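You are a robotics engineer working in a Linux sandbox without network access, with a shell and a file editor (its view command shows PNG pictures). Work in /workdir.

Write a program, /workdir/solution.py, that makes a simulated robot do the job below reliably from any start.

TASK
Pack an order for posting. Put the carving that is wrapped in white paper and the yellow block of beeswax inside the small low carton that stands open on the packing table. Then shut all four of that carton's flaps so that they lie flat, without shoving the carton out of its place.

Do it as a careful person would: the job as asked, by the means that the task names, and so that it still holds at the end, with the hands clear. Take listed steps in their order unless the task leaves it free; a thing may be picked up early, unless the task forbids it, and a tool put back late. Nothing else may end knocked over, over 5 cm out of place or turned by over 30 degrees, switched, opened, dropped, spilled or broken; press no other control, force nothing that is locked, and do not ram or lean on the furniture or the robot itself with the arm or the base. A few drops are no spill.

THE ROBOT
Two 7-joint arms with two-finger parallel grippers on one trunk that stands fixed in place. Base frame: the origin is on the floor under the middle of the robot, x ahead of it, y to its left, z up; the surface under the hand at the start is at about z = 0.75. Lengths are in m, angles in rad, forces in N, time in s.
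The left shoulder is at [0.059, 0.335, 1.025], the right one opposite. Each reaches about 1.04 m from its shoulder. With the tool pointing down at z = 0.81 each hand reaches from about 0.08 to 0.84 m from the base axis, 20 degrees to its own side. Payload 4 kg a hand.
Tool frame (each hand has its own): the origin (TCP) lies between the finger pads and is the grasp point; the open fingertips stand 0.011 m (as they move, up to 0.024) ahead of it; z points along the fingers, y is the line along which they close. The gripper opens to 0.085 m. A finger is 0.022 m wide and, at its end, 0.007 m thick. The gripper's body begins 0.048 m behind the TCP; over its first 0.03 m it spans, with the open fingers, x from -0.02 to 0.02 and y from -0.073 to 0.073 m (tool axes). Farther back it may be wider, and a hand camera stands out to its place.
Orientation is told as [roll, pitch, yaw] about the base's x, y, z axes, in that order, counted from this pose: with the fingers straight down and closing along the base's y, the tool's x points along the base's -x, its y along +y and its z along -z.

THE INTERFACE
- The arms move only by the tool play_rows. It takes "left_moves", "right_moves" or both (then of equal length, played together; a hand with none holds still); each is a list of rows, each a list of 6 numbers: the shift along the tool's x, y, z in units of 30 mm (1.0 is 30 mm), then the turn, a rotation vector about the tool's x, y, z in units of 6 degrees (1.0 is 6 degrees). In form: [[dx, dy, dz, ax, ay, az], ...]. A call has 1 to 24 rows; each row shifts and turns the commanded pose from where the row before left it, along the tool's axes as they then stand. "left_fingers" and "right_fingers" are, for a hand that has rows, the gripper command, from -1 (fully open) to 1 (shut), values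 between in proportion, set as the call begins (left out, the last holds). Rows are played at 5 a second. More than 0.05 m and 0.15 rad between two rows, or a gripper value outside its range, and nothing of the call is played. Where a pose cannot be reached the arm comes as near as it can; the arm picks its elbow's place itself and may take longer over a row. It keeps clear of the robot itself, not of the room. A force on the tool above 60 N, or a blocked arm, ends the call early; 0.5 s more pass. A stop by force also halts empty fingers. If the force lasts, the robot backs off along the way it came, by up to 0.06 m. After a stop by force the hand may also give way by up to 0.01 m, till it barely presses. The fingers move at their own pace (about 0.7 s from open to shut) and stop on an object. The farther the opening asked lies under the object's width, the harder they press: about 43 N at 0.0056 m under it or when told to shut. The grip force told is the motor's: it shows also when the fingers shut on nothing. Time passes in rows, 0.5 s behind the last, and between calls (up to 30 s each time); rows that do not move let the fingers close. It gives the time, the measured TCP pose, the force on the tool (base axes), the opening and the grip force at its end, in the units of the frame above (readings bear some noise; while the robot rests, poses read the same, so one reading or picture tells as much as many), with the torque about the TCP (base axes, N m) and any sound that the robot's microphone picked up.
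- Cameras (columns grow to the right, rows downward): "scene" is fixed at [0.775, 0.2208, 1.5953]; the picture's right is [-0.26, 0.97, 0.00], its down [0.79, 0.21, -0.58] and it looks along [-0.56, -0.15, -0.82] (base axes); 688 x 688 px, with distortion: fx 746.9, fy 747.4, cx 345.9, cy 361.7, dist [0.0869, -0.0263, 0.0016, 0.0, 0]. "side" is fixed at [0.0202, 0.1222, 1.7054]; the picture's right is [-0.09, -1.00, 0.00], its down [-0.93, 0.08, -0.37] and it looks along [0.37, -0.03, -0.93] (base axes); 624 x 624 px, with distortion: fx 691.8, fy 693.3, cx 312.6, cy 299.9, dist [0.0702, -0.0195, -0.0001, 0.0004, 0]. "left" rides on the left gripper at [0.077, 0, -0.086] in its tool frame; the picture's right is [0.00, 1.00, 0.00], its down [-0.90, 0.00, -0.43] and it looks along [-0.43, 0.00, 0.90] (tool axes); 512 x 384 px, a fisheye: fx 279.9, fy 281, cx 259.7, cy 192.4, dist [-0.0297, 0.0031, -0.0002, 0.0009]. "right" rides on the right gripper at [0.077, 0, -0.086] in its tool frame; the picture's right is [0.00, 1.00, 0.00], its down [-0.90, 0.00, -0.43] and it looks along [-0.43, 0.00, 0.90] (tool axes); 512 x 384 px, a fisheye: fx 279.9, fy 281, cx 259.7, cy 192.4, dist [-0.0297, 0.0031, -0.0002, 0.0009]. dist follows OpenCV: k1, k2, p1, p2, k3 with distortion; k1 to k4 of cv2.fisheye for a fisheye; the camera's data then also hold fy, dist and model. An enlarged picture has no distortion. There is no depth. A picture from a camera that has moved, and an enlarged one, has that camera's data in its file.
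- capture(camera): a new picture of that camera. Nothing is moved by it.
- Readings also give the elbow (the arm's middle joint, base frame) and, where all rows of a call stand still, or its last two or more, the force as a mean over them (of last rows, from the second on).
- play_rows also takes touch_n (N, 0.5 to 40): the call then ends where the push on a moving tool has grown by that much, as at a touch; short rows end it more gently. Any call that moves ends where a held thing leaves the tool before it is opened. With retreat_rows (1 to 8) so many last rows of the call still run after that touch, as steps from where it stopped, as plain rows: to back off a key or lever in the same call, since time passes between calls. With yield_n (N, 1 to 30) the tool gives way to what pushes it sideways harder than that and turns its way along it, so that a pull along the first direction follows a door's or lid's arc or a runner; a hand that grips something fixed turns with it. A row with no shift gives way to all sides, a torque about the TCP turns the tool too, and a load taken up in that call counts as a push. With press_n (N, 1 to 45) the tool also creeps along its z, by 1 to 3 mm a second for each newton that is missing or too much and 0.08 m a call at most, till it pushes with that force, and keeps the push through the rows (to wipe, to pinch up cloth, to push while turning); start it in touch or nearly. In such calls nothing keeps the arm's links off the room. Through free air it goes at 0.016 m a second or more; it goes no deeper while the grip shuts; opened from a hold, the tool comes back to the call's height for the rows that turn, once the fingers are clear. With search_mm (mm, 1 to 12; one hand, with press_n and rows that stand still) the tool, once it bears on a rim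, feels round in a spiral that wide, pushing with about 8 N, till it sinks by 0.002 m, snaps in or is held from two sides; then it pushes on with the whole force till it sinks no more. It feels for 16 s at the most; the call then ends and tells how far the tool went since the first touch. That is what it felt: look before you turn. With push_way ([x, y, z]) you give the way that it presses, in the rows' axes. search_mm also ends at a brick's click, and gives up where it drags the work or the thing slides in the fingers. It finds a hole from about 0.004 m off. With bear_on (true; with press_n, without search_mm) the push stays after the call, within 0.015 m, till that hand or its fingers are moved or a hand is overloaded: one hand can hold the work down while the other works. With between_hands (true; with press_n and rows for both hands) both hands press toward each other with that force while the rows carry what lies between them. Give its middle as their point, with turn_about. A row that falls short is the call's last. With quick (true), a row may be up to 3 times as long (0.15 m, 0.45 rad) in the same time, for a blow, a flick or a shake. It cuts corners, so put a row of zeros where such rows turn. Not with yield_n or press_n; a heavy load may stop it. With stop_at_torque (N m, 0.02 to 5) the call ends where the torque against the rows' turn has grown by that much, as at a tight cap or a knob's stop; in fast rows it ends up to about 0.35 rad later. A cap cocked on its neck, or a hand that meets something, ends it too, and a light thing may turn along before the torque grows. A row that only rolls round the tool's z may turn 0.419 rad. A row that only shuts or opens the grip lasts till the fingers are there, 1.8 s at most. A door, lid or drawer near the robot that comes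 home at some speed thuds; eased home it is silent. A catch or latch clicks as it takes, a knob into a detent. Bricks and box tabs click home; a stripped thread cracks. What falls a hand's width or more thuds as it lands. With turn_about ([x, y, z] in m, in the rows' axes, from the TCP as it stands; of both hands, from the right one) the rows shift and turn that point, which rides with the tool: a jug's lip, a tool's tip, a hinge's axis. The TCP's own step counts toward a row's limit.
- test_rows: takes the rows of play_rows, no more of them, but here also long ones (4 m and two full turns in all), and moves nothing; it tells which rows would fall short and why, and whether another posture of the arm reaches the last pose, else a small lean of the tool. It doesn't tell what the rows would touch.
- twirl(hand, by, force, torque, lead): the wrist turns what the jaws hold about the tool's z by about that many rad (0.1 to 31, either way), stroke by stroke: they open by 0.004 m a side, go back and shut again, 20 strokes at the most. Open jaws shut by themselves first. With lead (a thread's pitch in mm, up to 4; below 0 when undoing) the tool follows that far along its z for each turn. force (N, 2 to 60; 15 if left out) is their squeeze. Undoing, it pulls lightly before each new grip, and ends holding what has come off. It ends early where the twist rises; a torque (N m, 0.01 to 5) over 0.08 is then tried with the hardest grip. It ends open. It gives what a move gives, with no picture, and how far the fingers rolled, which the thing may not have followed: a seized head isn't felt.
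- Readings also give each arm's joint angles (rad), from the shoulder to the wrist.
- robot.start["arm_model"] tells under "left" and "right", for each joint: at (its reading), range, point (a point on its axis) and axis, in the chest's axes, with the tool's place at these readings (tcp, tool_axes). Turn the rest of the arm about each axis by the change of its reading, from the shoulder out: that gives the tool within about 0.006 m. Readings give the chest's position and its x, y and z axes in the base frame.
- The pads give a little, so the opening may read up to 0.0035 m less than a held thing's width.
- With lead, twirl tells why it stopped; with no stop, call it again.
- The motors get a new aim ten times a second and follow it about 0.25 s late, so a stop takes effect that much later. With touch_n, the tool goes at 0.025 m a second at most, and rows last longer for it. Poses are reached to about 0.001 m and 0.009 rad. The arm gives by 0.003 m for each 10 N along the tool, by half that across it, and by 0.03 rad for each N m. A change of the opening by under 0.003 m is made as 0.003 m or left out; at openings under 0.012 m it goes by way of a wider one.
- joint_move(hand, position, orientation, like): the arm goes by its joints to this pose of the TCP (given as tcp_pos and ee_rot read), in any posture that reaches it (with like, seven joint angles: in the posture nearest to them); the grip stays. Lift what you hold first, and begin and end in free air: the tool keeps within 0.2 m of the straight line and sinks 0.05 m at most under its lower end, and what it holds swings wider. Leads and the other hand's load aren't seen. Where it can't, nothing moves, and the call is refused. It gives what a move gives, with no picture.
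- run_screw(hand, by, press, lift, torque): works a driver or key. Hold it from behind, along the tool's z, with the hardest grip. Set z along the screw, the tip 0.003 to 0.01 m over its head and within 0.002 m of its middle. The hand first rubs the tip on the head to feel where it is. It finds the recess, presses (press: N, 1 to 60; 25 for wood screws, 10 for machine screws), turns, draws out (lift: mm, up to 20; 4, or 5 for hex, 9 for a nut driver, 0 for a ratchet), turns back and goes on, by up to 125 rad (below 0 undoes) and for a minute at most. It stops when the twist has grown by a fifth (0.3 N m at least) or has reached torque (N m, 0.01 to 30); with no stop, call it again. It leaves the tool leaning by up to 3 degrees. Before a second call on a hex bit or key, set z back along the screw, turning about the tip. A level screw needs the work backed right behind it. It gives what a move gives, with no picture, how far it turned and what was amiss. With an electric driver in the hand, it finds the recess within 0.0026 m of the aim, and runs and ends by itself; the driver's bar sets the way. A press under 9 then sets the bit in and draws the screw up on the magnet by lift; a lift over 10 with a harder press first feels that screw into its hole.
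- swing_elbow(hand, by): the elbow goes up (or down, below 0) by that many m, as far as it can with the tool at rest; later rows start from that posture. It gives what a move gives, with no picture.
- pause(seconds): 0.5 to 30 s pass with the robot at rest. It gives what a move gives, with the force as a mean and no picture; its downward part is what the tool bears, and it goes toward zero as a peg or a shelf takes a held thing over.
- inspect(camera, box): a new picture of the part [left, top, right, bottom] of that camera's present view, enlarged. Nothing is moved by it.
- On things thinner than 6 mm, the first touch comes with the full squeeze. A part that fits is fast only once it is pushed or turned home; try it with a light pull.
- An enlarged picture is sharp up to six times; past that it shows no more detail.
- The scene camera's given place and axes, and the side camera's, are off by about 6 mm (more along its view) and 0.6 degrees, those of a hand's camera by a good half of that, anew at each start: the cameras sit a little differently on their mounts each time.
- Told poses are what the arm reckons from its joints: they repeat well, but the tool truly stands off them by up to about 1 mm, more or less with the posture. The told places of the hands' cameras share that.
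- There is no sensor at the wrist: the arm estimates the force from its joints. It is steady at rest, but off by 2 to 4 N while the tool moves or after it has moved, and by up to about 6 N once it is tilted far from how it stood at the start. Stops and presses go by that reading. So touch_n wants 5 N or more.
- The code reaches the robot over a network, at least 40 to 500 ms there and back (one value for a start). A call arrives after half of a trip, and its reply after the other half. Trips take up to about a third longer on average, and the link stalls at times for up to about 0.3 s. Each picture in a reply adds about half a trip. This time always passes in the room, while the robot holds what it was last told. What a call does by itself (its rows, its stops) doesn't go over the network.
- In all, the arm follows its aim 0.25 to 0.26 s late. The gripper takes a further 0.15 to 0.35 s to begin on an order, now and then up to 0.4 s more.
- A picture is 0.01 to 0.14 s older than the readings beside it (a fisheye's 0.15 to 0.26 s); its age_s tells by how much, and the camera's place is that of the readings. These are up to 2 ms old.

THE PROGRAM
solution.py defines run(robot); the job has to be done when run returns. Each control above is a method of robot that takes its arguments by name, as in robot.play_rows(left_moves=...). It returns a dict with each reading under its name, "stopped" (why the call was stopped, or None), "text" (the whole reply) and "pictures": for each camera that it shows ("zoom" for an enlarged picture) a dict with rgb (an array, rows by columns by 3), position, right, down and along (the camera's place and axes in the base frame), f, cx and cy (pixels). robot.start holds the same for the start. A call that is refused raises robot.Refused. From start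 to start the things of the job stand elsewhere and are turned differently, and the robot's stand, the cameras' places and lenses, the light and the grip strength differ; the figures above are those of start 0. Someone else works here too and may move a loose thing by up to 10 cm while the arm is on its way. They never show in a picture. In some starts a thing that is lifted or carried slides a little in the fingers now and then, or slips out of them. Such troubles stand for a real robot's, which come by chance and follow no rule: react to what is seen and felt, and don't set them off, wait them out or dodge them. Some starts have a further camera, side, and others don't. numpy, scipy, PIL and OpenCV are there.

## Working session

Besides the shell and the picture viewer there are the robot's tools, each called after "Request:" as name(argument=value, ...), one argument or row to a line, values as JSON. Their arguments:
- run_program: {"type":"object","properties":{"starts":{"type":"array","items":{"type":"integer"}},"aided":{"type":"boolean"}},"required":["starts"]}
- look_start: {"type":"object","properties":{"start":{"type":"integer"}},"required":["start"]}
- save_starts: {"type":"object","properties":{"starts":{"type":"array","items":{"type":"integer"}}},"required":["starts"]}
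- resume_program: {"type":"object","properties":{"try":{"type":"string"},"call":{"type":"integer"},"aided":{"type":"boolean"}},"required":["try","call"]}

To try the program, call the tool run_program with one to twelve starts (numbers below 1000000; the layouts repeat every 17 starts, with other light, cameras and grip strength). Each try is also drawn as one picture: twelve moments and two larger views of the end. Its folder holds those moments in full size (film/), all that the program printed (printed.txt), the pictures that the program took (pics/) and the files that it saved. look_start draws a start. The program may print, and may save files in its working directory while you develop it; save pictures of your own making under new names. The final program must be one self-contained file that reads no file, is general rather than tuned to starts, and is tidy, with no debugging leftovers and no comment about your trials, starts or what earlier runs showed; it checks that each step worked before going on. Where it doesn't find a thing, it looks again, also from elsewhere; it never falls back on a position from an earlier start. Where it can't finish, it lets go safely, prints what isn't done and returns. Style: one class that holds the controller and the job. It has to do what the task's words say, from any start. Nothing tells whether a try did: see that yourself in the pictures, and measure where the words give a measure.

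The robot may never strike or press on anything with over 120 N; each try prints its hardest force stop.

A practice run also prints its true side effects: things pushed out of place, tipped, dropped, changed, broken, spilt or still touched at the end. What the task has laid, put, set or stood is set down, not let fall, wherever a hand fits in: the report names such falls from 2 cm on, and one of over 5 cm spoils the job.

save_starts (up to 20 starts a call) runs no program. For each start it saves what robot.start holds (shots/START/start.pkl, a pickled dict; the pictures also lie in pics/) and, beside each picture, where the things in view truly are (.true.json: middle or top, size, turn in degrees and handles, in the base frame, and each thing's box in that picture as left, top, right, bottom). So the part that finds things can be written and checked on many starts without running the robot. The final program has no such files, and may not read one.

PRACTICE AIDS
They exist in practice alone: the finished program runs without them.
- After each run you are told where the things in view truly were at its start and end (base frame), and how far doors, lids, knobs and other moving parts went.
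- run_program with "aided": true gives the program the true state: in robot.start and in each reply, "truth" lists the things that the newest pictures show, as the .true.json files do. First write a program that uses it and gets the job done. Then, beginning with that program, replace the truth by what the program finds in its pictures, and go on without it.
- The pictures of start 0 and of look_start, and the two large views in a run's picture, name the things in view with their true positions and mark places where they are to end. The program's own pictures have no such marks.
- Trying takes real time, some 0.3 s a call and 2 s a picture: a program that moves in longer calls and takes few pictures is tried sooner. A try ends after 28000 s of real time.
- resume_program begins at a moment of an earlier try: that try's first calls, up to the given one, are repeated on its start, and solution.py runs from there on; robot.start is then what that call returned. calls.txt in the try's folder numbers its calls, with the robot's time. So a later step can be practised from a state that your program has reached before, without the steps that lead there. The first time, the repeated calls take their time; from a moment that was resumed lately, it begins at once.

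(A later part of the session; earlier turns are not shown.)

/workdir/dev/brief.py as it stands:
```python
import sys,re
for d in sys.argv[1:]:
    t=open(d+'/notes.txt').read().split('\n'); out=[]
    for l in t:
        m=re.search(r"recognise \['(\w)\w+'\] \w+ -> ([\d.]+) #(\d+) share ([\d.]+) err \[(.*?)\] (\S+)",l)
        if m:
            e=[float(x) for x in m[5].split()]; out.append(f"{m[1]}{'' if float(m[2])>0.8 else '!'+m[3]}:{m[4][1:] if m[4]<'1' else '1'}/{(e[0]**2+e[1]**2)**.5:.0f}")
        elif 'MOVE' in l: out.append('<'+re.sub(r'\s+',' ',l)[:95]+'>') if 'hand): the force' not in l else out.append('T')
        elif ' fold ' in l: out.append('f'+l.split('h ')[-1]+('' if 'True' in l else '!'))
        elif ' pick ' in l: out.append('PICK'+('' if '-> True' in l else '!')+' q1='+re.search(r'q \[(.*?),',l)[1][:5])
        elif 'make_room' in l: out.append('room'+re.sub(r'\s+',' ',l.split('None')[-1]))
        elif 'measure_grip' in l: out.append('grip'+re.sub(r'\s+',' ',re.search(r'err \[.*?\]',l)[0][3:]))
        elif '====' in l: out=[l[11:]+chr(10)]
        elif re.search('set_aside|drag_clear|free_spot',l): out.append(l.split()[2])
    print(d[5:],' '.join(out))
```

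Request:
run_program(
  starts=[4,5,6,7,8,9],
  aided=true,
)

```text
start 4: the program ran to its end; ended at 192 s after 83 calls; force stops 0; side effects: wax was dropped, not set down; beeswax block was let fall 16 cm into its place; picture: runs/017_start4/film.png
truly, at the start (base frame, m): carving wrapped in paper middle [0.447, -0.455, 0.766], turned -9.0 degrees; flat table carton top [0.418, 0.026, 0.753], turned 8.0 degrees; beeswax block middle [0.498, 0.187, 0.762], turned 156.0 degrees; flat table carton first short flap middle [0.316, 0.013, 0.841], turned to 110.0 degrees (shut 0.0, open 110.0); flat table carton second short flap middle [0.52, 0.04, 0.841], turned to 110.0 degrees (shut 0.0, open 110.0); flat table carton front long flap middle [0.426, -0.032, 0.846], turned to 110.0 degrees (shut 0.0, open 110.0); flat table carton back long flap middle [0.41, 0.084, 0.846], turned to 110.0 degrees (shut 0.0, open 110.0); tall table carton first short flap middle [0.67, 0.237, 0.894], turned to -0.0 degrees (shut 0.0, open 110.0); tall table carton back long flap middle [0.663, 0.292, 0.899], turned to -0.0 degrees (shut 0.0, open 110.0); flat table carton middle [0.418, 0.026, 0.783], turned 8.0 degrees; tall table carton front long flap middle [0.719, 0.261, 0.899], turned to -0.0 degrees (shut 0.0, open 110.0); tall table carton second short flap middle [0.712, 0.316, 0.894], turned to -0.0 degrees (shut 0.0, open 110.0); tall table carton middle [0.691, 0.276, 0.821], turned 62.0 degrees
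truly, at the end (base frame, m): carving wrapped in paper middle [0.445, 0.026, 0.77], turned 8.0 degrees; flat table carton top [0.419, 0.024, 0.753], turned 7.0 degrees; beeswax block middle [0.353, 0.017, 0.766], turned 98.0 degrees; flat table carton first short flap middle [0.348, 0.015, 0.818], turned to -0.0 degrees (shut 0.0, open 110.0); flat table carton second short flap middle [0.489, 0.033, 0.818], turned to -0.0 degrees (shut 0.0, open 110.0); flat table carton front long flap middle [0.422, -0.002, 0.823], turned to -0.0 degrees (shut 0.0, open 110.0); flat table carton back long flap middle [0.415, 0.05, 0.823], turned to -0.0 degrees (shut 0.0, open 110.0); tall table carton back long flap middle [0.663, 0.292, 0.899], turned to -0.0 degrees (shut 0.0, open 110.0); tall table carton second short flap middle [0.712, 0.316, 0.894], turned to -0.0 degrees (shut 0.0, open 110.0); tall table carton first short flap middle [0.67, 0.237, 0.894], turned to -0.0 degrees (shut 0.0, open 110.0)
truly, parts that move: flat table carton first short flap turns from 0 (shut) to 110 (open) degrees: 110 at the start, -0 to 110 on the way, -0 at the end; flat table carton second short flap turns from 0 (shut) to 110 (open) degrees: 110 at the start, -0 to 110 on the way, -0 at the end; flat table carton front long flap turns from 0 (shut) to 110 (open) degrees: 110 at the start, -0 to 156.3 on the way, -0 at the end; flat table carton back long flap turns from 0 (shut) to 110 (open) degrees: 110 at the start, -0 to 151.6 on the way, -0 at the end; tall table carton first short flap turns from 0 (shut) to 110 (open) degrees: -0 at the start, -0 to -0 on the way, -0 at the end; tall table carton back long flap turns from 0 (shut) to 110 (open) degrees: -0 at the start, -0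 to -0 on the way, -0 at the end; tall table carton front long flap turns from 0 (shut) to 110 (open) degrees: -0 at the start, -0 to -0 on the way, -0 at the end; tall table carton second short flap turns from 0 (shut) to 110 (open) degrees: -0 at the start, -0 to -0 on the way, -0 at the end
The beeswax and the carving are in the carton, and its four flaps are shut.

start 5: the program ran to its end; ended at 189 s after 87 calls; force stops 0; side effects: wax was dropped, not set down; beeswax block was let fall 16 cm into its place; picture: runs/017_start5/film.png
truly, at the start (base frame, m): carving wrapped in paper middle [0.45, -0.268, 0.766], turned -17.0 degrees; flat table carton top [0.403, 0.198, 0.753], turned -74.0 degrees; beeswax block middle [0.416, 0.416, 0.762], turned -38.0 degrees; flat table carton first short flap middle [0.374, 0.297, 0.841], turned to 110.0 degrees (shut 0.0, open 110.0); flat table carton second short flap middle [0.432, 0.099, 0.841], turned to 110.0 degrees (shut 0.0, open 110.0); flat table carton front long flap middle [0.347, 0.182, 0.846], turned to 110.0 degrees (shut 0.0, open 110.0); flat table carton back long flap middle [0.459, 0.214, 0.846], turned to 110.0 degrees (shut 0.0, open 110.0); tall table carton back long flap middle [0.663, 0.341, 0.899], turned to -0.0 degrees (shut 0.0, open 110.0); tall table carton second short flap middle [0.712, 0.365, 0.894], turned to -0.0 degrees (shut 0.0, open 110.0); flat table carton middle [0.403, 0.198, 0.783], turned -74.0 degrees; tall table carton first short flap middle [0.67, 0.287, 0.894], turned to -0.0 degrees (shut 0.0, open 110.0); tall table carton front long flap middle [0.719, 0.311, 0.899], turned to -0.0 degrees (shut 0.0, open 110.0); tall table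 carton middle [0.691, 0.326, 0.821], turned 61.0 degrees
truly, at the end (base frame, m): carving wrapped in paper middle [0.401, 0.215, 0.795], turned 105.0 degrees; flat table carton top [0.406, 0.199, 0.753], turned -74.0 degrees; beeswax block middle [0.398, 0.217, 0.766], turned 70.0 degrees; flat table carton first short flap middle [0.386, 0.267, 0.818], turned to -0.0 degrees (shut 0.0, open 110.0); flat table carton second short flap middle [0.425, 0.131, 0.818], turned to -0.0 degrees (shut 0.0, open 110.0); flat table carton front long flap middle [0.38, 0.192, 0.823], turned to -0.0 degrees (shut 0.0, open 110.0); flat table carton back long flap middle [0.431, 0.206, 0.823], turned to -0.0 degrees (shut 0.0, open 110.0); tall table carton back long flap middle [0.663, 0.341, 0.899], turned to -0.0 degrees (shut 0.0, open 110.0); tall table carton second short flap middle [0.712, 0.365, 0.894], turned to -0.0 degrees (shut 0.0, open 110.0); tall table carton first short flap middle [0.67, 0.287, 0.894], turned to -0.0 degrees (shut 0.0, open 110.0); tall table carton front long flap middle [0.719, 0.311, 0.899], turned to -0.0 degrees (shut 0.0, open 110.0)
truly, parts that move: flat table carton first short flap turns from 0 (shut) to 110 (open) degrees: 110 at the start, -0 to 110 on the way, -0 at the end; flat table carton second short flap turns from 0 (shut) to 110 (open) degrees: 110 at the start, -0 to 110.1 on the way, -0 at the end; flat table carton front long flap turns from 0 (shut) to 110 (open) degrees: 110 at the start, -0 to 116.8 on the way, -0 at the end; flat table carton back long flap turns from 0 (shut) to 110 (open) degrees: 110 at the start, -0 to 113.2 on the way, -0 at the end; tall table carton back long flap turns from 0 (shut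) to 110 (open) degrees: -0 at the start, -0 to -0 on the way, -0 at the end; tall table carton second short flap turns from 0 (shut) to 110 (open) degrees: -0 at the start, -0 to -0 on the way, -0 at the end; tall table carton first short flap turns from 0 (shut) to 110 (open) degrees: -0 at the start, -0 to -0 on the way, -0 at the end; tall table carton front long flap turns from 0 (shut) to 110 (open) degrees: -0 at the start, -0 to -0 on the way, -0 at the end
The beeswax and the carving are in the carton, and its four flaps are shut.

start 6: the program ran to its end; ended at 168 s after 75 calls; force stops 0; side effects: wax was dropped, not set down; beeswax block was let fall 16 cm into its place; picture: runs/017_start6/film.png
truly, at the start (base frame, m): carving wrapped in paper middle [0.452, -0.187, 0.766], turned -96.0 degrees; flat table carton top [0.433, 0.053, 0.753], turned -73.0 degrees; beeswax block middle [0.523, 0.226, 0.762], turned -85.0 degrees; flat table carton first short flap middle [0.403, 0.152, 0.841], turned to 110.0 degrees (shut 0.0, open 110.0); flat table carton second short flap middle [0.463, -0.046, 0.841], turned to 110.0 degrees (shut 0.0, open 110.0); flat table carton front long flap middle [0.377, 0.036, 0.846], turned to 110.0 degrees (shut 0.0, open 110.0); flat table carton back long flap middle [0.489, 0.07, 0.846], turned to 110.0 degrees (shut 0.0, open 110.0); tall table carton first short flap middle [0.67, 0.287, 0.894], turned to -0.0 degrees (shut 0.0, open 110.0); tall table carton back long flap middle [0.663, 0.341, 0.899], turned to -0.0 degrees (shut 0.0, open 110.0); tall table carton front long flap middle [0.719, 0.311, 0.899], turned to -0.0 degrees (shut 0.0, open 110.0); tall table carton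 second short flap middle [0.712, 0.365, 0.894], turned to -0.0 degrees (shut 0.0, open 110.0); tall table carton middle [0.691, 0.326, 0.821], turned 61.0 degrees; flat table carton middle [0.433, 0.053, 0.783], turned -73.0 degrees; dark red pen middle [0.677, 0.113, 0.757], turned 78.0 degrees
truly, at the end (base frame, m): carving wrapped in paper middle [0.425, 0.077, 0.795], turned 106.0 degrees; flat table carton top [0.433, 0.053, 0.753], turned -73.0 degrees; beeswax block middle [0.424, 0.079, 0.766], turned -69.0 degrees; flat table carton first short flap middle [0.412, 0.121, 0.818], turned to -0.0 degrees (shut 0.0, open 110.0); flat table carton second short flap middle [0.454, -0.015, 0.818], turned to -0.0 degrees (shut 0.0, open 110.0); flat table carton front long flap middle [0.408, 0.046, 0.823], turned to -0.0 degrees (shut 0.0, open 110.0); flat table carton back long flap middle [0.458, 0.061, 0.823], turned to -0.0 degrees (shut 0.0, open 110.0); tall table carton back long flap middle [0.663, 0.341, 0.899], turned to -0.0 degrees (shut 0.0, open 110.0); tall table carton second short flap middle [0.712, 0.365, 0.894], turned to -0.0 degrees (shut 0.0, open 110.0); tall table carton first short flap middle [0.67, 0.287, 0.894], turned to -0.0 degrees (shut 0.0, open 110.0); tall table carton front long flap middle [0.719, 0.311, 0.899], turned to -0.0 degrees (shut 0.0, open 110.0)
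truly, parts that move: flat table carton first short flap turns from 0 (shut) to 110 (open) degrees: 110 at the start, -0 to 110 on the way, -0 at the end; flat table carton second short flap turns from 0 (shut) to 110 (open) degrees: 110 at the start, -0 to 110 on the way, -0 at the end; flat table carton front long flap turns from 0 (shut) to 110 (open) degrees: 110 at the start, -0 to 118.5 on the way, -0 at the end; flat table carton back long flap turns from 0 (shut) to 110 (open) degrees: 110 at the start, -0 to 113.3 on the way, -0 at the end; tall table carton first short flap turns from 0 (shut) to 110 (open) degrees: -0 at the start, -0 to -0 on the way, -0 at the end; tall table carton back long flap turns from 0 (shut) to 110 (open) degrees: -0 at the start, -0 to -0 on the way, -0 at the end; tall table carton front long flap turns from 0 (shut) to 110 (open) degrees: -0 at the start, -0 to -0 on the way, -0 at the end; tall table carton second short flap turns from 0 (shut) to 110 (open) degrees: -0 at the start, -0 to -0 on the way, -0 at the end
The beeswax and the carving are in the carton, and its four flaps are shut.

start 7: the program ran to its end; ended at 184 s after 83 calls; force stops 0; side effects: wrapped carving was dropped, not set down; carving wrapped in paper was let fall 13 cm into its place; picture: runs/017_start7/film.png
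truly, at the start (base frame, m): carving wrapped in paper middle [0.444, -0.294, 0.766], turned -72.0 degrees; flat table carton top [0.363, 0.021, 0.753], turned 153.0 degrees; beeswax block middle [0.43, 0.238, 0.762], turned -97.0 degrees; flat table carton first short flap middle [0.455, -0.026, 0.841], turned to 110.0 degrees (shut 0.0, open 110.0); flat table carton second short flap middle [0.271, 0.068, 0.841], turned to 110.0 degrees (shut 0.0, open 110.0); flat table carton front long flap middle [0.39, 0.073, 0.846], turned to 110.0 degrees (shut 0.0, open 110.0); flat table carton back long flap middle [0.336, -0.031, 0.846], turned to 110.0 degrees (shut 0.0, open 110.0); tall table carton first short flap middle [0.67, 0.337, 0.894], turned to -0.0 degrees (shut 0.0, open 110.0); tall table carton back long flap middle [0.663, 0.392, 0.899], turned to -0.0 degrees (shut 0.0, open 110.0); tall table carton front long flap middle [0.719, 0.361, 0.899], turned to -0.0 degrees (shut 0.0, open 110.0); tall table carton second short flap middle [0.712, 0.416, 0.894], turned to -0.0 degrees (shut 0.0, open 110.0); tall table carton middle [0.691, 0.376, 0.821], turned 62.0 degrees; dark red pen middle [0.677, 0.163, 0.757], turned 78.0 degrees; flat table carton middle [0.363, 0.021, 0.783], turned 153.0 degrees
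truly, at the end (base frame, m): carving wrapped in paper middle [0.371, 0.018, 0.783], turned -27.0 degrees; flat table carton top [0.363, 0.021, 0.753], turned 153.0 degrees; beeswax block middle [0.304, 0.053, 0.766], turned -117.0 degrees; flat table carton first short flap middle [0.426, -0.011, 0.818], turned to -0.0 degrees (shut 0.0, open 110.0); flat table carton second short flap middle [0.3, 0.054, 0.818], turned to -0.0 degrees (shut 0.0, open 110.0); flat table carton front long flap middle [0.375, 0.045, 0.823], turned to -0.0 degrees (shut 0.0, open 110.0); flat table carton back long flap middle [0.351, -0.002, 0.823], turned to -0.0 degrees (shut 0.0, open 110.0); tall table carton back long flap middle [0.663, 0.392, 0.899], turned to -0.0 degrees (shut 0.0, open 110.0); tall table carton second short flap middle [0.712, 0.416, 0.894], turned to -0.0 degrees (shut 0.0, open 110.0); tall table carton first short flap middle [0.67, 0.337, 0.894], turned to -0.0 degrees (shut 0.0, open 110.0); tall table carton front long flap middle [0.719, 0.361, 0.899], turned to -0.0 degrees (shut 0.0, open 110.0); tall table carton middle [0.691, 0.376, 0.821], turned 62.0 degrees
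truly, parts that move: flat table carton first short flap turns from 0 (shut) to 110 (open) degrees: 110 at the start, -0 to 110 on the way, -0 at the end; flat table carton second short flap turns from 0 (shut) to 110 (open) degrees: 110 at the start, -0 to 110 on the way, -0 at the end; flat table carton front long flap turns from 0 (shut) to 110 (open) degrees: 110 at the start, -0 to 110.1 on the way, -0 at the end; flat table carton back long flap turns from 0 (shut) to 110 (open) degrees: 110 at the start, -0 to 110.1 on the way, -0 at the end; tall table carton first short flap turns from 0 (shut) to 110 (open) degrees: -0 at the start, -0 to -0 on the way, -0 at the end; tall table carton back long flap turns from 0 (shut) to 110 (open) degrees: -0 at the start, -0 to -0 on the way, -0 at the end; tall table carton front long flap turns from 0 (shut) to 110 (open) degrees: -0 at the start, -0 to -0 on the way, -0 at the end; tall table carton second short flap turns from 0 (shut) to 110 (open) degrees: -0 at the start, -0 to -0 on the way, -0 at the end
The beeswax and the carving are in the carton, and its four flaps are shut.

start 8: the program ran to its end; ended at 214 s after 98 calls; force stops 0; side effects: wrapped carving was dropped, not set down; carving wrapped in paper was let fall 14 cm into its place; picture: runs/017_start8/film.png
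truly, at the start (base frame, m): carving wrapped in paper middle [0.423, -0.27, 0.766], turned 0.0 degrees; flat table carton top [0.405, -0.035, 0.753], turned -99.0 degrees; beeswax block middle [0.272, 0.368, 0.762], turned -67.0 degrees; flat table carton first short flap middle [0.421, 0.067, 0.841], turned to 110.0 degrees (shut 0.0, open 110.0); flat table carton second short flap middle [0.389, -0.137, 0.841], turned to 110.0 degrees (shut 0.0, open 110.0); flat table carton front long flap middle [0.347, -0.026, 0.846], turned to 110.0 degrees (shut 0.0, open 110.0); flat table carton back long flap middle [0.463, -0.044, 0.846], turned to 110.0 degrees (shut 0.0, open 110.0); tall table carton first short flap middle [0.62, 0.287, 0.894], turned to -0.0 degrees (shut 0.0, open 110.0); tall table carton back long flap middle [0.613, 0.342, 0.899], turned to -0.0 degrees (shut 0.0, open 110.0); tall table carton front long flap middle [0.669, 0.311, 0.899], turned to -0.0 degrees (shut 0.0, open 110.0); flat table carton middle [0.405, -0.035, 0.783], turned -99.0 degrees; tall table carton second short flap middle [0.662, 0.366, 0.894], turned to -0.0 degrees (shut 0.0, open 110.0); tall table carton middle [0.641, 0.326, 0.821], turned 62.0 degrees; dark red pen middle [0.627, 0.113, 0.757], turned 78.0 degrees
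truly, at the end (base frame, m): carving wrapped in paper middle [0.411, -0.053, 0.779], turned 87.0 degrees; flat table carton top [0.405, -0.035, 0.753], turned -99.0 degrees; beeswax block middle [0.415, 0.03, 0.766], turned -10.0 degrees; flat table carton first short flap middle [0.416, 0.036, 0.818], turned to -0.0 degrees (shut 0.0, open 110.0); flat table carton second short flap middle [0.394, -0.105, 0.818], turned to -0.0 degrees (shut 0.0, open 110.0); flat table carton front long flap middle [0.379, -0.031, 0.823], turned to -0.0 degrees (shut 0.0, open 110.0); flat table carton back long flap middle [0.431, -0.039, 0.823], turned to -0.0 degrees (shut 0.0, open 110.0); tall table carton back long flap middle [0.613, 0.342, 0.899], turned to -0.0 degrees (shut 0.0, open 110.0); tall table carton second short flap middle [0.662, 0.366, 0.894], turned to -0.0 degrees (shut 0.0, open 110.0); tall table carton first short flap middle [0.62, 0.287, 0.894], turned to -0.0 degrees (shut 0.0, open 110.0); tall table carton front long flap middle [0.669, 0.311, 0.899], turned to -0.0 degrees (shut 0.0, open 110.0); tall table carton middle [0.641, 0.326, 0.821], turned 62.0 degrees
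truly, parts that move: flat table carton first short flap turns from 0 (shut) to 110 (open) degrees: 110 at the start, -0 to 110 on the way, -0 at the end; flat table carton second short flap turns from 0 (shut) to 110 (open) degrees: 110 at the start, -0 to 110 on the way, -0 at the end; flat table carton front long flap turns from 0 (shut) to 110 (open) degrees: 110 at the start, -0 to 112.8 on the way, -0 at the end; flat table carton back long flap turns from 0 (shut) to 110 (open) degrees: 110 at the start, -0 to 110.1 on the way, -0 at the end; tall table carton first short flap turns from 0 (shut) to 110 (open) degrees: -0 at the start, -0 to -0 on the way, -0 at the end; tall table carton back long flap turns from 0 (shut) to 110 (open) degrees: -0 at the start, -0 to -0 on the way, -0 at the end; tall table carton front long flap turns from 0 (shut) to 110 (open) degrees: -0 at the start, -0 to -0 on the way, -0 at the end; tall table carton second short flap turns from 0 (shut) to 110 (open) degrees: -0 at the start, -0 to -0 on the way, -0 at the end
The beeswax and the carving are in the carton, and its four flaps are shut.

start 9: the program ran to its end; ended at 209 s after 98 calls; force stops 0; side effects: wax was dropped, not set down; beeswax block was let fall 14 cm into its place; picture: runs/017_start9/film.png
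truly, at the start (base frame, m): carving wrapped in paper middle [0.396, -0.323, 0.766], turned 27.0 degrees; flat table carton top [0.373, -0.079, 0.753], turned -14.0 degrees; beeswax block middle [0.364, 0.305, 0.762], turned 124.0 degrees; flat table carton first short flap middle [0.273, -0.054, 0.841], turned to 110.0 degrees (shut 0.0, open 110.0); flat table carton second short flap middle [0.473, -0.104, 0.841], turned to 110.0 degrees (shut 0.0, open 110.0); flat table carton front long flap middle [0.359, -0.135, 0.846], turned to 110.0 degrees (shut 0.0, open 110.0); flat table carton back long flap middle [0.387, -0.022, 0.846], turned to 110.0 degrees (shut 0.0, open 110.0); tall table carton first short flap middle [0.67, 0.287, 0.894], turned to -0.0 degrees (shut 0.0, open 110.0); pale pink wrapping sheet middle [0.732, -0.43, 0.755], its own corners [[0.853, -0.498, 0.751], [0.843, -0.342, 0.763], [0.613, -0.361, 0.758], [0.623, -0.515, 0.756]], 100% lying open; pale pink wrapping sheet middle [0.754, -0.46, 0.764], its own corners [[0.819, -0.585, 0.764], [0.845, -0.356, 0.776], [0.688, -0.338, 0.781], [0.663, -0.565, 0.75]], 100% lying open; tall table carton back long flap middle [0.663, 0.342, 0.899], turned to -0.0 degrees (shut 0.0, open 110.0); tall table carton front long flap middle [0.719, 0.311, 0.899], turned to -0.0 degrees (shut 0.0, open 110.0); flat table carton middle [0.373, -0.079, 0.783], turned -14.0 degrees; pale pink wrapping sheet middle [0.816, -0.462, 0.753], its own corners [[0.888, -0.581, 0.75], [0.896, -0.351, 0.767], [0.743, -0.343, 0.75], [0.734, -0.574, 0.75]], 100% lying open; tall table carton second short flap middle [0.712, 0.366, 0.894], turned to -0.0 degrees (shut 0.0, open 110.0); dark red pen middle [0.677,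 0.113, 0.757], turned 78.0 degrees
truly, at the end (base frame, m): carving wrapped in paper middle [0.398, -0.084, 0.77], turned -14.0 degrees; flat table carton top [0.37, -0.078, 0.753], turned -14.0 degrees; beeswax block middle [0.319, -0.068, 0.779], turned 76.0 degrees; flat table carton first short flap middle [0.301, -0.06, 0.818], turned to -0.0 degrees (shut 0.0, open 110.0); flat table carton second short flap middle [0.439, -0.095, 0.818], turned to -0.0 degrees (shut 0.0, open 110.0); flat table carton front long flap middle [0.364, -0.103, 0.823], turned to -0.0 degrees (shut 0.0, open 110.0); flat table carton back long flap middle [0.377, -0.052, 0.823], turned to -0.0 degrees (shut 0.0, open 110.0); tall table carton back long flap middle [0.663, 0.342, 0.899], turned to -0.0 degrees (shut 0.0, open 110.0); tall table carton second short flap middle [0.712, 0.366, 0.894], turned to -0.0 degrees (shut 0.0, open 110.0); tall table carton first short flap middle [0.67, 0.287, 0.894], turned to -0.0 degrees (shut 0.0, open 110.0); tall table carton front long flap middle [0.719, 0.311, 0.899], turned to -0.0 degrees (shut 0.0, open 110.0)
truly, parts that move: flat table carton first short flap turns from 0 (shut) to 110 (open) degrees: 110 at the start, -0 to 116.1 on the way, -0 at the end; flat table carton second short flap turns from 0 (shut) to 110 (open) degrees: 110 at the start, -0 to 110.1 on the way, -0 at the end; flat table carton front long flap turns from 0 (shut) to 110 (open) degrees: 110 at the start, -0 to 149.7 on the way, -0 at the end; flat table carton back long flap turns from 0 (shut) to 110 (open) degrees: 110 at the start, -0 to 149.5 on the way, -0 at the end; tall table carton first short flap turns from 0 (shut) to 110 (open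) degrees: -0 at the start, -0 to -0 on the way, -0 at the end; tall table carton back long flap turns from 0 (shut) to 110 (open) degrees: -0 at the start, -0 to -0 on the way, -0 at the end; tall table carton front long flap turns from 0 (shut) to 110 (open) degrees: -0 at the start, -0 to -0 on the way, -0 at the end; tall table carton second short flap turns from 0 (shut) to 110 (open) degrees: -0 at the start, -0 to -0 on the way, -0 at the end
The beeswax and the carving are in the carton, and its four flaps are shut.
```

```bash
cd /workdir; python3 dev/brief.py runs/017_*; grep -h DROPPED runs/017_*/notes.txt
```

```text
017_start4 c:.62/6 w:1/4 w:1/3 PICK q1=-0.04 w:.97/2 w:.89/2 room [64.9 39.8] c:.67/3 p:1/2 p:1/1 PICK q1=-0.20 grip [-0.3 0.2 -0.4] p:.86/1 c:.91/1 T f1.8 T f1.8 T f1.8 T f1.6
017_start5 c:.91/6 w:1/3 w:1/1 < 17 44.9 MOVE short [0.417, 0.416, 0.945] [ -0.2 -0.6 -40.8] stopped in row 4 (left hand): the > PICK! q1=-0.52 c:.96/2 w:1/2 w:1/1 PICK q1=-0.53 w:.96/2 room [ 19.3 -27.6] c:.41/3 p:1/1 p:.98/2 PICK q1=0.052 grip [ 0.2 0.8 -0.7] p:.88/0 c:.96/1 T f1.9 T f2.1 T f2.0 T f2.0
017_start6 c:.92/8 w:1/1 w:1/1 PICK q1=-0.27 w:1/3 room [ 29.3 -11.9] c:.53/4 p:1/2 p:.98/1 PICK q1=0.557 grip [-0.5 1.5 0.5] p:.88/2 c:.94/3 T f1.7 T f1.6 T f1.5 T f1.5
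017_start7 c:.97/6 w:1/2 w:1/1 PICK q1=-0.51 grip [-1.4 -1.5 0.6] w:.90/2 w:.91/2 room [65.9 40.8] c:.97/1 p:1/2 p:.94/2 PICK q1=0.309 p!18:.71/14 c:.95/3 T f1.9 T f1.9 T f1.8 T f1.8
017_start8 c:.92/2 w:1/1 w:1/0 PICK q1=-1.15 grip [ 0.3 -0.1 2.6] w:.84/1 w:.87/1 room [65.4 39.7] c:.81/3 p:1/2 p:.98/2 < 49 114.5 MOVE short [0.422, -0.268, 0.945] [-0.2 -0.7 -0.2] stopped in row 5 (right hand): the> PICK! q1=0.014 c:.90/3 p:1/2 p:.96/1 PICK q1=0.044 p!21:.88/7 p!22:.69/7 c:.88/3 T f1.9 T f1.9 T f2.0 T f1.8
017_start9 c:.94/7 w:1/2 w:1/1 PICK q1=-0.81 w:.96/9 room [52.7 37.8] c:.96/3 p:1/2 p!15:.48/198 PICK! q1=-0.32 c:.93/1 p!17:.96/2 p:1/2 p:.91/2 < 50 109.2 MOVE short [0.347, -0.388, 0.945] [ 0.2 -0.2 -1.9] stopped in row 6 (right hand): the> PICK! q1=-0.31 c:.97/2 p:1/2 p:.91/2 PICK q1=-0.26 grip [-0.1 0.1 0.6] p:.88/1 c:.96/2 T f1.7 T f1.6 T f1.4 T f1.4
DROPPED {'wax': ([0.395, 0.024, 0.766], 96.0, 0), 'parcel': ([0.447, -0.455, 0.766], -9.0, 0), 'carton': ([0.419, 0.024, 0.783], 8.0, 0)} [110.  110.  122.8 109.6]
DROPPED {'wax': ([0.398, 0.217, 0.766], 70.0, 0), 'parcel': ([0.45, -0.268, 0.766], -17.0, 0), 'carton': ([0.405, 0.199, 0.783], -74.0, 0)} [110.  110.  116.7 110.1]
DROPPED {'wax': ([0.424, 0.078, 0.766], -69.0, 0), 'parcel': ([0.452, -0.187, 0.766], -96.0, 0), 'carton': ([0.433, 0.053, 0.783], -73.0, 0)} [110. 110. 110. 110.]
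DROPPED {'wax': ([0.304, 0.053, 0.766], -117.0, 0), 'parcel': ([0.365, 0.021, 0.784], -27.0, 14), 'carton': ([0.363, 0.021, 0.783], 153.0, 0)} [110. 110. 110. 110.]
DROPPED {'wax': ([0.415, 0.03, 0.766], -10.0, 0), 'parcel': ([0.415, -0.051, 0.779], 89.0, 168), 'carton': ([0.405, -0.035, 0.783], -99.0, 0)} [110.  110.  112.8 110. ]
DROPPED {'wax': ([0.319, -0.068, 0.779], 76.0, 90), 'parcel': ([0.396, -0.323, 0.766], 27.0, 0), 'carton': ([0.37, -0.078, 0.783], -14.0, 0)} [110.1 116.1 110.2 110. ]
```

Request:
run_program(
  starts=[10,14,16],
  aided=true,
)

```text
start 10: the program ran to its end; ended at 605 s after 359 calls; force stops 0; side effects: wrapped carving was dropped, not set down; carving wrapped in paper was let fall 11 cm into its place; picture: runs/018_start10/film.png
truly, at the start (base frame, m): carving wrapped in paper middle [0.516, -0.259, 0.766], turned 53.0 degrees; flat table carton top [0.368, -0.104, 0.753], turned -90.0 degrees; beeswax block middle [0.308, 0.333, 0.762], turned 73.0 degrees; flat table carton first short flap middle [0.367, -0.001, 0.841], turned to 110.0 degrees (shut 0.0, open 110.0); flat table carton second short flap middle [0.369, -0.207, 0.841], turned to 110.0 degrees (shut 0.0, open 110.0); flat table carton front long flap middle [0.31, -0.104, 0.846], turned to 110.0 degrees (shut 0.0, open 110.0); flat table carton back long flap middle [0.426, -0.104, 0.846], turned to 110.0 degrees (shut 0.0, open 110.0); flat table carton middle [0.368, -0.104, 0.783], turned -90.0 degrees; tall table carton first short flap middle [0.67, 0.337, 0.894], turned to -0.0 degrees (shut 0.0, open 110.0); tall table carton back long flap middle [0.663, 0.392, 0.899], turned to -0.0 degrees (shut 0.0, open 110.0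); dark red pen middle [0.677, 0.163, 0.757], turned 78.0 degrees; pale pink wrapping sheet middle [0.732, -0.38, 0.755], its own corners [[0.853, -0.448, 0.751], [0.843, -0.292, 0.763], [0.613, -0.311, 0.758], [0.623, -0.465, 0.756]], 100% lying open; tall table carton front long flap middle [0.719, 0.361, 0.899], turned to -0.0 degrees (shut 0.0, open 110.0); pale pink wrapping sheet middle [0.754, -0.41, 0.764], its own corners [[0.819, -0.535, 0.764], [0.845, -0.306, 0.776], [0.688, -0.288, 0.781], [0.663, -0.515, 0.75]], 100% lying open
truly, at the end (base frame, m): carving wrapped in paper middle [0.369, -0.157, 0.809], turned 90.0 degrees; flat table carton top [0.368, -0.104, 0.753], turned -90.0 degrees; beeswax block middle [0.369, -0.037, 0.766], turned 0.0 degrees; flat table carton first short flap middle [0.367, 0.0, 0.841], turned to 110.0 degrees (shut 0.0, open 110.0); flat table carton second short flap middle [0.369, -0.21, 0.839], turned to 118.7 degrees (shut 0.0, open 110.0); flat table carton front long flap middle [0.31, -0.104, 0.846], turned to 110.0 degrees (shut 0.0, open 110.0); flat table carton back long flap middle [0.426, -0.103, 0.846], turned to 110.0 degrees (shut 0.0, open 110.0); tall table carton back long flap middle [0.663, 0.392, 0.899], turned to -0.0 degrees (shut 0.0, open 110.0); tall table carton second short flap middle [0.712, 0.416, 0.894], turned to -0.0 degrees (shut 0.0, open 110.0); tall table carton first short flap middle [0.67, 0.337, 0.894], turned to -0.0 degrees (shut 0.0, open 110.0); tall table carton front long flap middle [0.719, 0.361, 0.899], turned to -0.0 degrees (shut 0.0, open 110.0); tall table carton middle [0.691, 0.376, 0.821], turned 62.0 degrees
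truly, parts that move: flat table carton first short flap turns from 0 (shut) to 110 (open) degrees: 110 at the start, 110 to 110 on the way, 110 at the end; flat table carton second short flap turns from 0 (shut) to 110 (open) degrees: 110 at the start, 110 to 118.7 on the way, 118.7 at the end; flat table carton front long flap turns from 0 (shut) to 110 (open) degrees: 110 at the start, 110 to 110 on the way, 110 at the end; flat table carton back long flap turns from 0 (shut) to 110 (open) degrees: 110 at the start, 110 to 110 on the way, 110 at the end; tall table carton first short flap turns from 0 (shut) to 110 (open) degrees: -0 at the start, -0 to -0 on the way, -0 at the end; tall table carton back long flap turns from 0 (shut) to 110 (open) degrees: -0 at the start, -0 to -0 on the way, -0 at the end; tall table carton front long flap turns from 0 (shut) to 110 (open) degrees: -0 at the start, -0 to -0 on the way, -0 at the end; tall table carton second short flap turns from 0 (shut) to 110 (open) degrees: -0 at the start, -0 to -0 on the way, -0 at the end
Stopped: the parcel could not be got into the carton. Not done: put the carving into the carton; shut the flaps.

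start 14: the program ran to its end; ended at 229 s after 99 calls; force stops 0; side effects: wrapped carving was dropped, not set down; carving wrapped in paper was let fall 13 cm into its place; picture: runs/018_start14/film.png
truly, at the start (base frame, m): carving wrapped in paper middle [0.509, -0.16, 0.766], turned -47.0 degrees; flat table carton top [0.414, 0.066, 0.753], turned 4.0 degrees; beeswax block middle [0.41, 0.464, 0.762], turned -94.0 degrees; flat table carton first short flap middle [0.311, 0.058, 0.841], turned to 110.0 degrees (shut 0.0, open 110.0); flat table carton second short flap middle [0.517, 0.074, 0.841], turned to 110.0 degrees (shut 0.0, open 110.0); flat table carton front long flap middle [0.418, 0.008, 0.846], turned to 110.0 degrees (shut 0.0, open 110.0); flat table carton back long flap middle [0.41, 0.124, 0.846], turned to 110.0 degrees (shut 0.0, open 110.0); flat table carton middle [0.414, 0.066, 0.783], turned 4.0 degrees; tall table carton first short flap middle [0.72, 0.337, 0.894], turned to -0.0 degrees (shut 0.0, open 110.0); tall table carton back long flap middle [0.713, 0.391, 0.899], turned to -0.0 degrees (shut 0.0, open 110.0); tall table carton front long flap middle [0.769, 0.361, 0.899], turned to -0.0 degrees (shut 0.0, open 110.0)
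truly, at the end (base frame, m): carving wrapped in paper middle [0.437, 0.049, 0.782], turned 3.0 degrees; flat table carton top [0.414, 0.066, 0.753], turned 4.0 degrees; beeswax block middle [0.35, 0.062, 0.766], turned 94.0 degrees; flat table carton first short flap middle [0.343, 0.061, 0.818], turned to -0.0 degrees (shut 0.0, open 110.0); flat table carton second short flap middle [0.485, 0.072, 0.818], turned to -0.0 degrees (shut 0.0, open 110.0); flat table carton front long flap middle [0.416, 0.04, 0.823], turned to -0.0 degrees (shut 0.0, open 110.0); flat table carton back long flap middle [0.412, 0.092, 0.823], turned to -0.0 degrees (shut 0.0, open 110.0); tall table carton back long flap middle [0.713, 0.391, 0.899], turned to -0.0 degrees (shut 0.0, open 110.0); tall table carton first short flap middle [0.72, 0.337, 0.894], turned to -0.0 degrees (shut 0.0, open 110.0); tall table carton second short flap middle [0.762, 0.415, 0.894], turned to -0.0 degrees (shut 0.0, open 110.0); tall table carton front long flap middle [0.769, 0.361, 0.899], turned to -0.0 degrees (shut 0.0, open 110.0)
truly, parts that move: flat table carton first short flap turns from 0 (shut) to 110 (open) degrees: 110 at the start, -0 to 110 on the way, -0 at the end; flat table carton second short flap turns from 0 (shut) to 110 (open) degrees: 110 at the start, -0 to 110 on the way, -0 at the end; flat table carton front long flap turns from 0 (shut) to 110 (open) degrees: 110 at the start, -0 to 118.2 on the way, -0 at the end; flat table carton back long flap turns from 0 (shut) to 110 (open) degrees: 110 at the start, -0 to 117.3 on the way, -0 at the end; tall table carton first short flap turns from 0 (shut) to 110 (open) degrees: -0 at the start, -0 to -0 on the way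, -0 at the end; tall table carton back long flap turns from 0 (shut) to 110 (open) degrees: -0 at the start, -0 to -0 on the way, -0 at the end; tall table carton front long flap turns from 0 (shut) to 110 (open) degrees: -0 at the start, -0 to -0 on the way, -0 at the end; tall table carton second short flap turns from 0 (shut) to 110 (open) degrees: -0 at the start, -0 to -0 on the way, -0 at the end
The beeswax and the carving are in the carton, and its four flaps are shut.

start 16: the program ran to its end; ended at 547 s after 270 calls; force stops 0; side effects: wax was dropped, not set down; beeswax block was let fall 15 cm into its place; picture: runs/018_start16/film.png
truly, at the start (base frame, m): carving wrapped in paper middle [0.365, -0.29, 0.766], turned 128.0 degrees; flat table carton top [0.4, 0.033, 0.753], turned 22.0 degrees; beeswax block middle [0.36, 0.253, 0.762], turned 173.0 degrees; flat table carton first short flap middle [0.304, -0.005, 0.841], turned to 110.0 degrees (shut 0.0, open 110.0); flat table carton second short flap middle [0.496, 0.071, 0.841], turned to 110.0 degrees (shut 0.0, open 110.0); flat table carton front long flap middle [0.421, -0.021, 0.846], turned to 110.0 degrees (shut 0.0, open 110.0); flat table carton back long flap middle [0.379, 0.087, 0.846], turned to 110.0 degrees (shut 0.0, open 110.0); tall table carton first short flap middle [0.62, 0.237, 0.894], turned to -0.0 degrees (shut 0.0, open 110.0); tall table carton back long flap middle [0.613, 0.292, 0.899], turned to -0.0 degrees (shut 0.0, open 110.0); tall table carton front long flap middle [0.669, 0.261, 0.899], turned to -0.0 degrees (shut 0.0, open 110.0); tall table carton second short flap middle [0.662, 0.316, 0.894], turned to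 -0.0 degrees (shut 0.0, open 110.0); flat table carton middle [0.4, 0.033, 0.783], turned 22.0 degrees; tall table carton middle [0.641, 0.276, 0.821], turned 62.0 degrees; white wrapping sheet middle [0.747, -0.119, 0.751], its own corners [[0.817, -0.358, 0.751], [0.936, 0.045, 0.751], [0.677, 0.121, 0.752], [0.558, -0.282, 0.75]], 100% lying open; white wrapping sheet middle [0.756, -0.128, 0.751], its own corners [[0.836, -0.364, 0.751], [0.938, 0.044, 0.751], [0.676, 0.109, 0.751], [0.574, -0.299, 0.75]], 100% lying open; white wrapping sheet middle [0.765, -0.122, 0.75], its own corners [[0.856, -0.354, 0.75], [0.939, 0.057, 0.75], [0.674, 0.111, 0.75], [0.591, -0.301, 0.75]], 100% lying open
truly, at the end (base frame, m): carving wrapped in paper middle [0.372, -0.284, 0.766], turned 129.0 degrees; flat table carton top [0.382, 0.079, 0.753], turned 20.0 degrees; beeswax block middle [0.329, 0.096, 0.779], turned -159.0 degrees; flat table carton first short flap middle [0.285, 0.043, 0.841], turned to 110.1 degrees (shut 0.0, open 110.0); flat table carton second short flap middle [0.479, 0.114, 0.841], turned to 110.1 degrees (shut 0.0, open 110.0); flat table carton front long flap middle [0.402, 0.024, 0.846], turned to 110.3 degrees (shut 0.0, open 110.0); flat table carton back long flap middle [0.361, 0.135, 0.845], turned to 115.2 degrees (shut 0.0, open 110.0); tall table carton back long flap middle [0.613, 0.292, 0.899], turned to -0.0 degrees (shut 0.0, open 110.0); tall table carton first short flap middle [0.62, 0.237, 0.894], turned to -0.0 degrees (shut 0.0, open 110.0); tall table carton front long flap middle [0.669, 0.261, 0.899], turned to -0.0 degrees (shut 0.0, open 110.0); pale pink wrapping sheet middle [0.682, -0.48, 0.755], its own corners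 [[0.803, -0.549, 0.751], [0.793, -0.392, 0.763], [0.563, -0.411, 0.758], [0.573, -0.565, 0.756]], 100% lying open; pale pink wrapping sheet middle [0.704, -0.51, 0.764], its own corners [[0.769, -0.635, 0.764], [0.795, -0.406, 0.776], [0.638, -0.388, 0.781], [0.613, -0.615, 0.75]], 100% lying open
truly, parts that move: flat table carton first short flap turns from 0 (shut) to 110 (open) degrees: 110 at the start, 110 to 110.1 on the way, 110.1 at the end; flat table carton second short flap turns from 0 (shut) to 110 (open) degrees: 110 at the start, 110 to 110.1 on the way, 110.1 at the end; flat table carton front long flap turns from 0 (shut) to 110 (open) degrees: 110 at the start, 110 to 110.3 on the way, 110.3 at the end; flat table carton back long flap turns from 0 (shut) to 110 (open) degrees: 110 at the start, 110 to 115.2 on the way, 115.2 at the end; tall table carton first short flap turns from 0 (shut) to 110 (open) degrees: -0 at the start, -0 to -0 on the way, -0 at the end; tall table carton back long flap turns from 0 (shut) to 110 (open) degrees: -0 at the start, -0 to -0 on the way, -0 at the end; tall table carton front long flap turns from 0 (shut) to 110 (open) degrees: -0 at the start, -0 to -0 on the way, -0 at the end; tall table carton second short flap turns from 0 (shut) to 110 (open) degrees: -0 at the start, -0 to -0 on the way, -0 at the end
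Stopped: the parcel could not be got into the carton. Not done: put the carving into the carton; shut the flaps.
```

```bash
cd /workdir; python3 dev/brief.py runs/018_* | cut -c1-1800; grep -h DROPPED runs/018_*/notes.txt; grep -n -A22 DROPPED runs/018_start16/notes.txt | cut -c1-230
```

```text
018_start10 c:.59/2 w:.97/1 w:1/1 PICK q1=-1.18 grip [-0.2 -0.6 1.7] w:.96/1 w:.80/1 room [67.3 41.9] c:.97/4 p:1/6 p:.94/4 PICK q1=-0.06 p!18:.81/124 p!19:.80/155 p!20:.56/348 p!25:.58/355 p!26:.68/356 p!27:.55/355 p!28:.59/357 p!29:.64/355 p!30:.55/355 p!31:.48/359 PICK! q1=0.045 c:.97/4 p!33:.63/356 p!34:.63/356 p!35:.58/355 p!40:.55/355 p!41:.62/356 p!42:.53/355 p!43:.62/355 p!44:.63/355 p!45:.58/355 p!46:.47/360 PICK! q1=0.019 c:.97/4 p!48:.69/348 p!49:.64/349 p!50:.55/354 p!55:.57/355 p!56:.66/356 p!57:.55/355 p!58:.59/355 p!59:.56/356 p!60:.57/355 p!61:.38/348 PICK! q1=0.045 c:.97/4 p!63:.62/349 p!64:.65/348 p!65:.55/355 p!70:.53/356 p!71:.54/356 p!72:.57/355 p!73:.53/375 p!74:.67/356 p!75:.48/355 p!76:.49/360 PICK! q1=0.014 c:.96/4 p!78:.70/348 p!79:.66/347 p!80:.58/355 p!85:.57/355 p!86:.60/356 p!87:.53/355 p!88:.59/355 p!89:.59/356 p!90:.58/355 p!91:.49/360 PICK! q1=0.028 c:.96/4 p!93:.69/348 p!94:.63/348 p!95:.59/354 p!100:.58/355 p!101:.58/356 p!102:.57/355 p!103:.58/355 p!104:.58/356 p!105:.55/355 p!106:.48/361 PICK! q1=0.023 c:.96/4 p!108:.69/348 p!109:.64/348 p!110:.58/355 p!115:.56/356 p!116:.64/356 p!117:.57/355 p!118:.55/358 p!119:.65/356 p!120:.57/355 p!121:.49/360 PICK! q1=0.012 c:.97/3 p!123:.69/347 p!124:.64/348 p!125:.55/355 p!130:.56/355 p!131:.53/355 p!132:.58/356 p!133:.62/355 p!134:.64/356 p!135:.55/355 p!136:.51/361 PICK! q1=0.007 c:.96/4 p!138:.70/347 p!139:.65/348 p!140:.58/355 p!145:.55/355 p!146:.65/355 p!147:.55/356 p!148:.61/356 p!149:.60/356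 p!150:.52/356 p!151:.50/361 PICK! q1=0.005
018_start14 c:.93/5 w:1/2 w:.97/2 PICK! q1=-0.46 c:.97/1 w!11:.94/1 w:.83/1 w:1/2 PICK q1=-0.43 grip [-0.3 -0.6 2.2] w:.91/1 w:.88/1 room [63.9 38.9] c:.52/7 p:1/4 p:.86/3 PICK q1=0.417 p!22:.88/14 p!23:.72/9 c:.97/3 T f1.0 T f1.3 T f1.0 T f0.9
018_start16 c:.75/2 w:1/0 w:1/1 PICK q1=-0.31 w:1/3 free_spot T < 29 67.6 MOVE short [0.325, 0.097, 0.828] [ 1.2 -4.1 0.1] None [0.9, -3.8, 5.9] ([0.154, 0.607,> < 30 69.0 MOVE short [0.326, 0.093, 0.945] [-0.1 3. -4. ] None [0.6, 0.4, -0.5] ([-0.028, 0.421,> drag_clear PICK! q1=-0.02 c!12:.89/1 c:.95/1 w:.86/2 room [47.3 7.5] c:.90/5 p:1/3 p:.88/2 PICK q1=0.316 grip [1.7 0.8 0.8] T T set_aside c:.87/3 p:1/3 p:.87/2 PICK q1=0.307 grip [1.3 1. 0.1] T T set_aside c:.86/3 p:1/3 p:.86/2 PICK q1=0.311 grip [1.2 1.7 0.8] T T set_aside c:.86/3 p:1/3 p:.86/2 PICK q1=0.304 grip [2.1 1.5 0.8] T T set_aside c:.87/3 p:1/3 p:.86/2 PICK q1=0.305 grip [1.4 1.5 1.3] T T set_aside c:.86/3 p:1/2 p:.86/2 PICK q1=0.309 grip [1.3 1.6 0.4] T T set_aside c:.86/3 p:1/3 p:.87/2 PICK q1=0.311 grip [1.7 0.9 1. ] T T set_aside c:.86/3 p:1/2 p:.86/2 PICK q1=0.307 grip [1.3 1.8 1. ] T T set_aside c:.85/3 p:1/3 p:.85/2 PICK q1=0.309 grip [1.8 1.9 1.5] T T set_aside c:.86/3 p:1/2 p:.86/2 PICK q1=0.311 grip [1.8 1.4 0.7] T T set_aside
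DROPPED {'wax': ([0.369, -0.037, 0.766], 0.0, 0), 'parcel': ([0.369, -0.157, 0.809], 90.0, 47), 'carton': ([0.368, -0.104, 0.783], -90.0, 0)} [118.7 110.  110.  110. ]
DROPPED {'wax': ([0.35, 0.062, 0.766], 94.0, 0), 'parcel': ([0.437, 0.049, 0.782], 3.0, 12), 'carton': ([0.414, 0.066, 0.783], 4.0, 0)} [110.  110.  118.2 117.3]
DROPPED {'wax': ([0.345, 0.049, 0.779], -159.0, 90), 'parcel': ([0.365, -0.29, 0.766], 128.0, 0), 'carton': ([0.4, 0.034, 0.783], 21.0, 0)} [110.  110.  110.1 115.1]
8:DROPPED {'wax': ([0.345, 0.049, 0.779], -159.0, 90), 'parcel': ([0.365, -0.29, 0.766], 128.0, 0), 'carton': ([0.4, 0.034, 0.783], 21.0, 0)} [110.  110.  110.1 115.1]
9- 24  54.0   recognise ['wax'] left -> 1.0 #11 share 1.00 err [-2.3  1.4 -4. ] 0.3 tilt 90
10- 24  54.0  locate ['wax'] left -> None 
11- 24  54.0   choose_grasp ['wax'] left -> None 
12- 24  54.0    free_spot ['wax'] left -> [0.3 0.1 0.8 0. ] 
13- 27  63.5    MOVE short [0.343, 0.05, 0.822] [ 0.1 -0.1  5.4] stopped in row 5 (left hand): the force  [0.0, 1.1, 0.4] 
14- 29  67.6    MOVE short [0.325, 0.097, 0.828] [ 1.2 -4.1  0.1] None [0.9, -3.8, 5.9] ([0.154, 0.607, -0.799, 2.101, 0.684, 0.702, -0.208], [])
15- 30  69.0    MOVE short [0.326, 0.093, 0.945] [-0.1  3.  -4. ] None [0.6, 0.4, -0.5] ([-0.028, 0.421, -1.005, 1.92, 0.408, 1.038, 0.037], [])
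16- 30  69.0   drag_clear ['wax'] left -> None 
17- 30  69.0  pick ['wax'] left -> False None w 0.0 q [-0.028, 0.421, -1.005, 1.92, 0.408, 1.038, 0.037]
18- 32  72.2    recognise ['carton'] left -> 0.0 #12 share 0.89 err [-0.8  0.4  0. ] -0.1 tilt 0 flaps [110. 111. 110. 115.] true [110.  110.  110.2 115.1]
19- 34  74.7    recognise ['carton'] left -> 0.9173770546913147 #13 share 0.95 err [-0.   0.6  0. ] 0.0 tilt 0 flaps [107. 110. 111. 116.] true [110.  110.  110.2 115.1]
20- 34  74.7   locate ['carton'] left -> None 
21- 34  74.7  measure_carton [] left -> None err [-0.   0.6  0. ] 0.0 tilt 0 flaps [107. 110. 111. 116.] true [110.  110.  110.2 115.1] mount [-0.   0.8 -2.5 -0.7  0.5  0.2]
22- 36  76.1   recognise ['wax'] left -> 0.8837209343910217 #14 share 0.86 err [-1.7 -0.8 -4. ] 0.5 tilt 90
23- 36  76.1  locate ['wax'] left -> None 
24- 36  76.1  make_room [] left -> None [47.3  7.5]
25- 41  90.6   recognise ['carton'] right -> 0.901702344417572 #16 share 0.90 err [5.2 1.4 0. ] 0.2 tilt 0 flaps [107. 112. 110. 116.] true [110.  110.  110.2 115.1]
26- 41  90.6  measure_carton [] right -> None err [0.3 1.9 0. ] 0.2 tilt 0 flaps [108. 111. 110. 114.] true [110.  110.  110.2 115.1] mount [ 1.7  2.7  2.1 -1.7  2.9  1. ]
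27- 43  93.4   recognise ['parcel'] right -> 1.0 #17 share 1.00 err [2.6 0.7 0. ] 0.4 tilt 0
28- 43  93.4  locate ['parcel'] right -> None 
29- 43  93.4   choose_grasp ['parcel'] right -> (np.float64(0.0), np.float64(2.2402041758720213)) 
30- 47 100.8   recognise ['parcel'] right -> 0.8797794580459595 #18 share 0.88 err [1.6 1.1 0. ] 0.3 tilt 0
```

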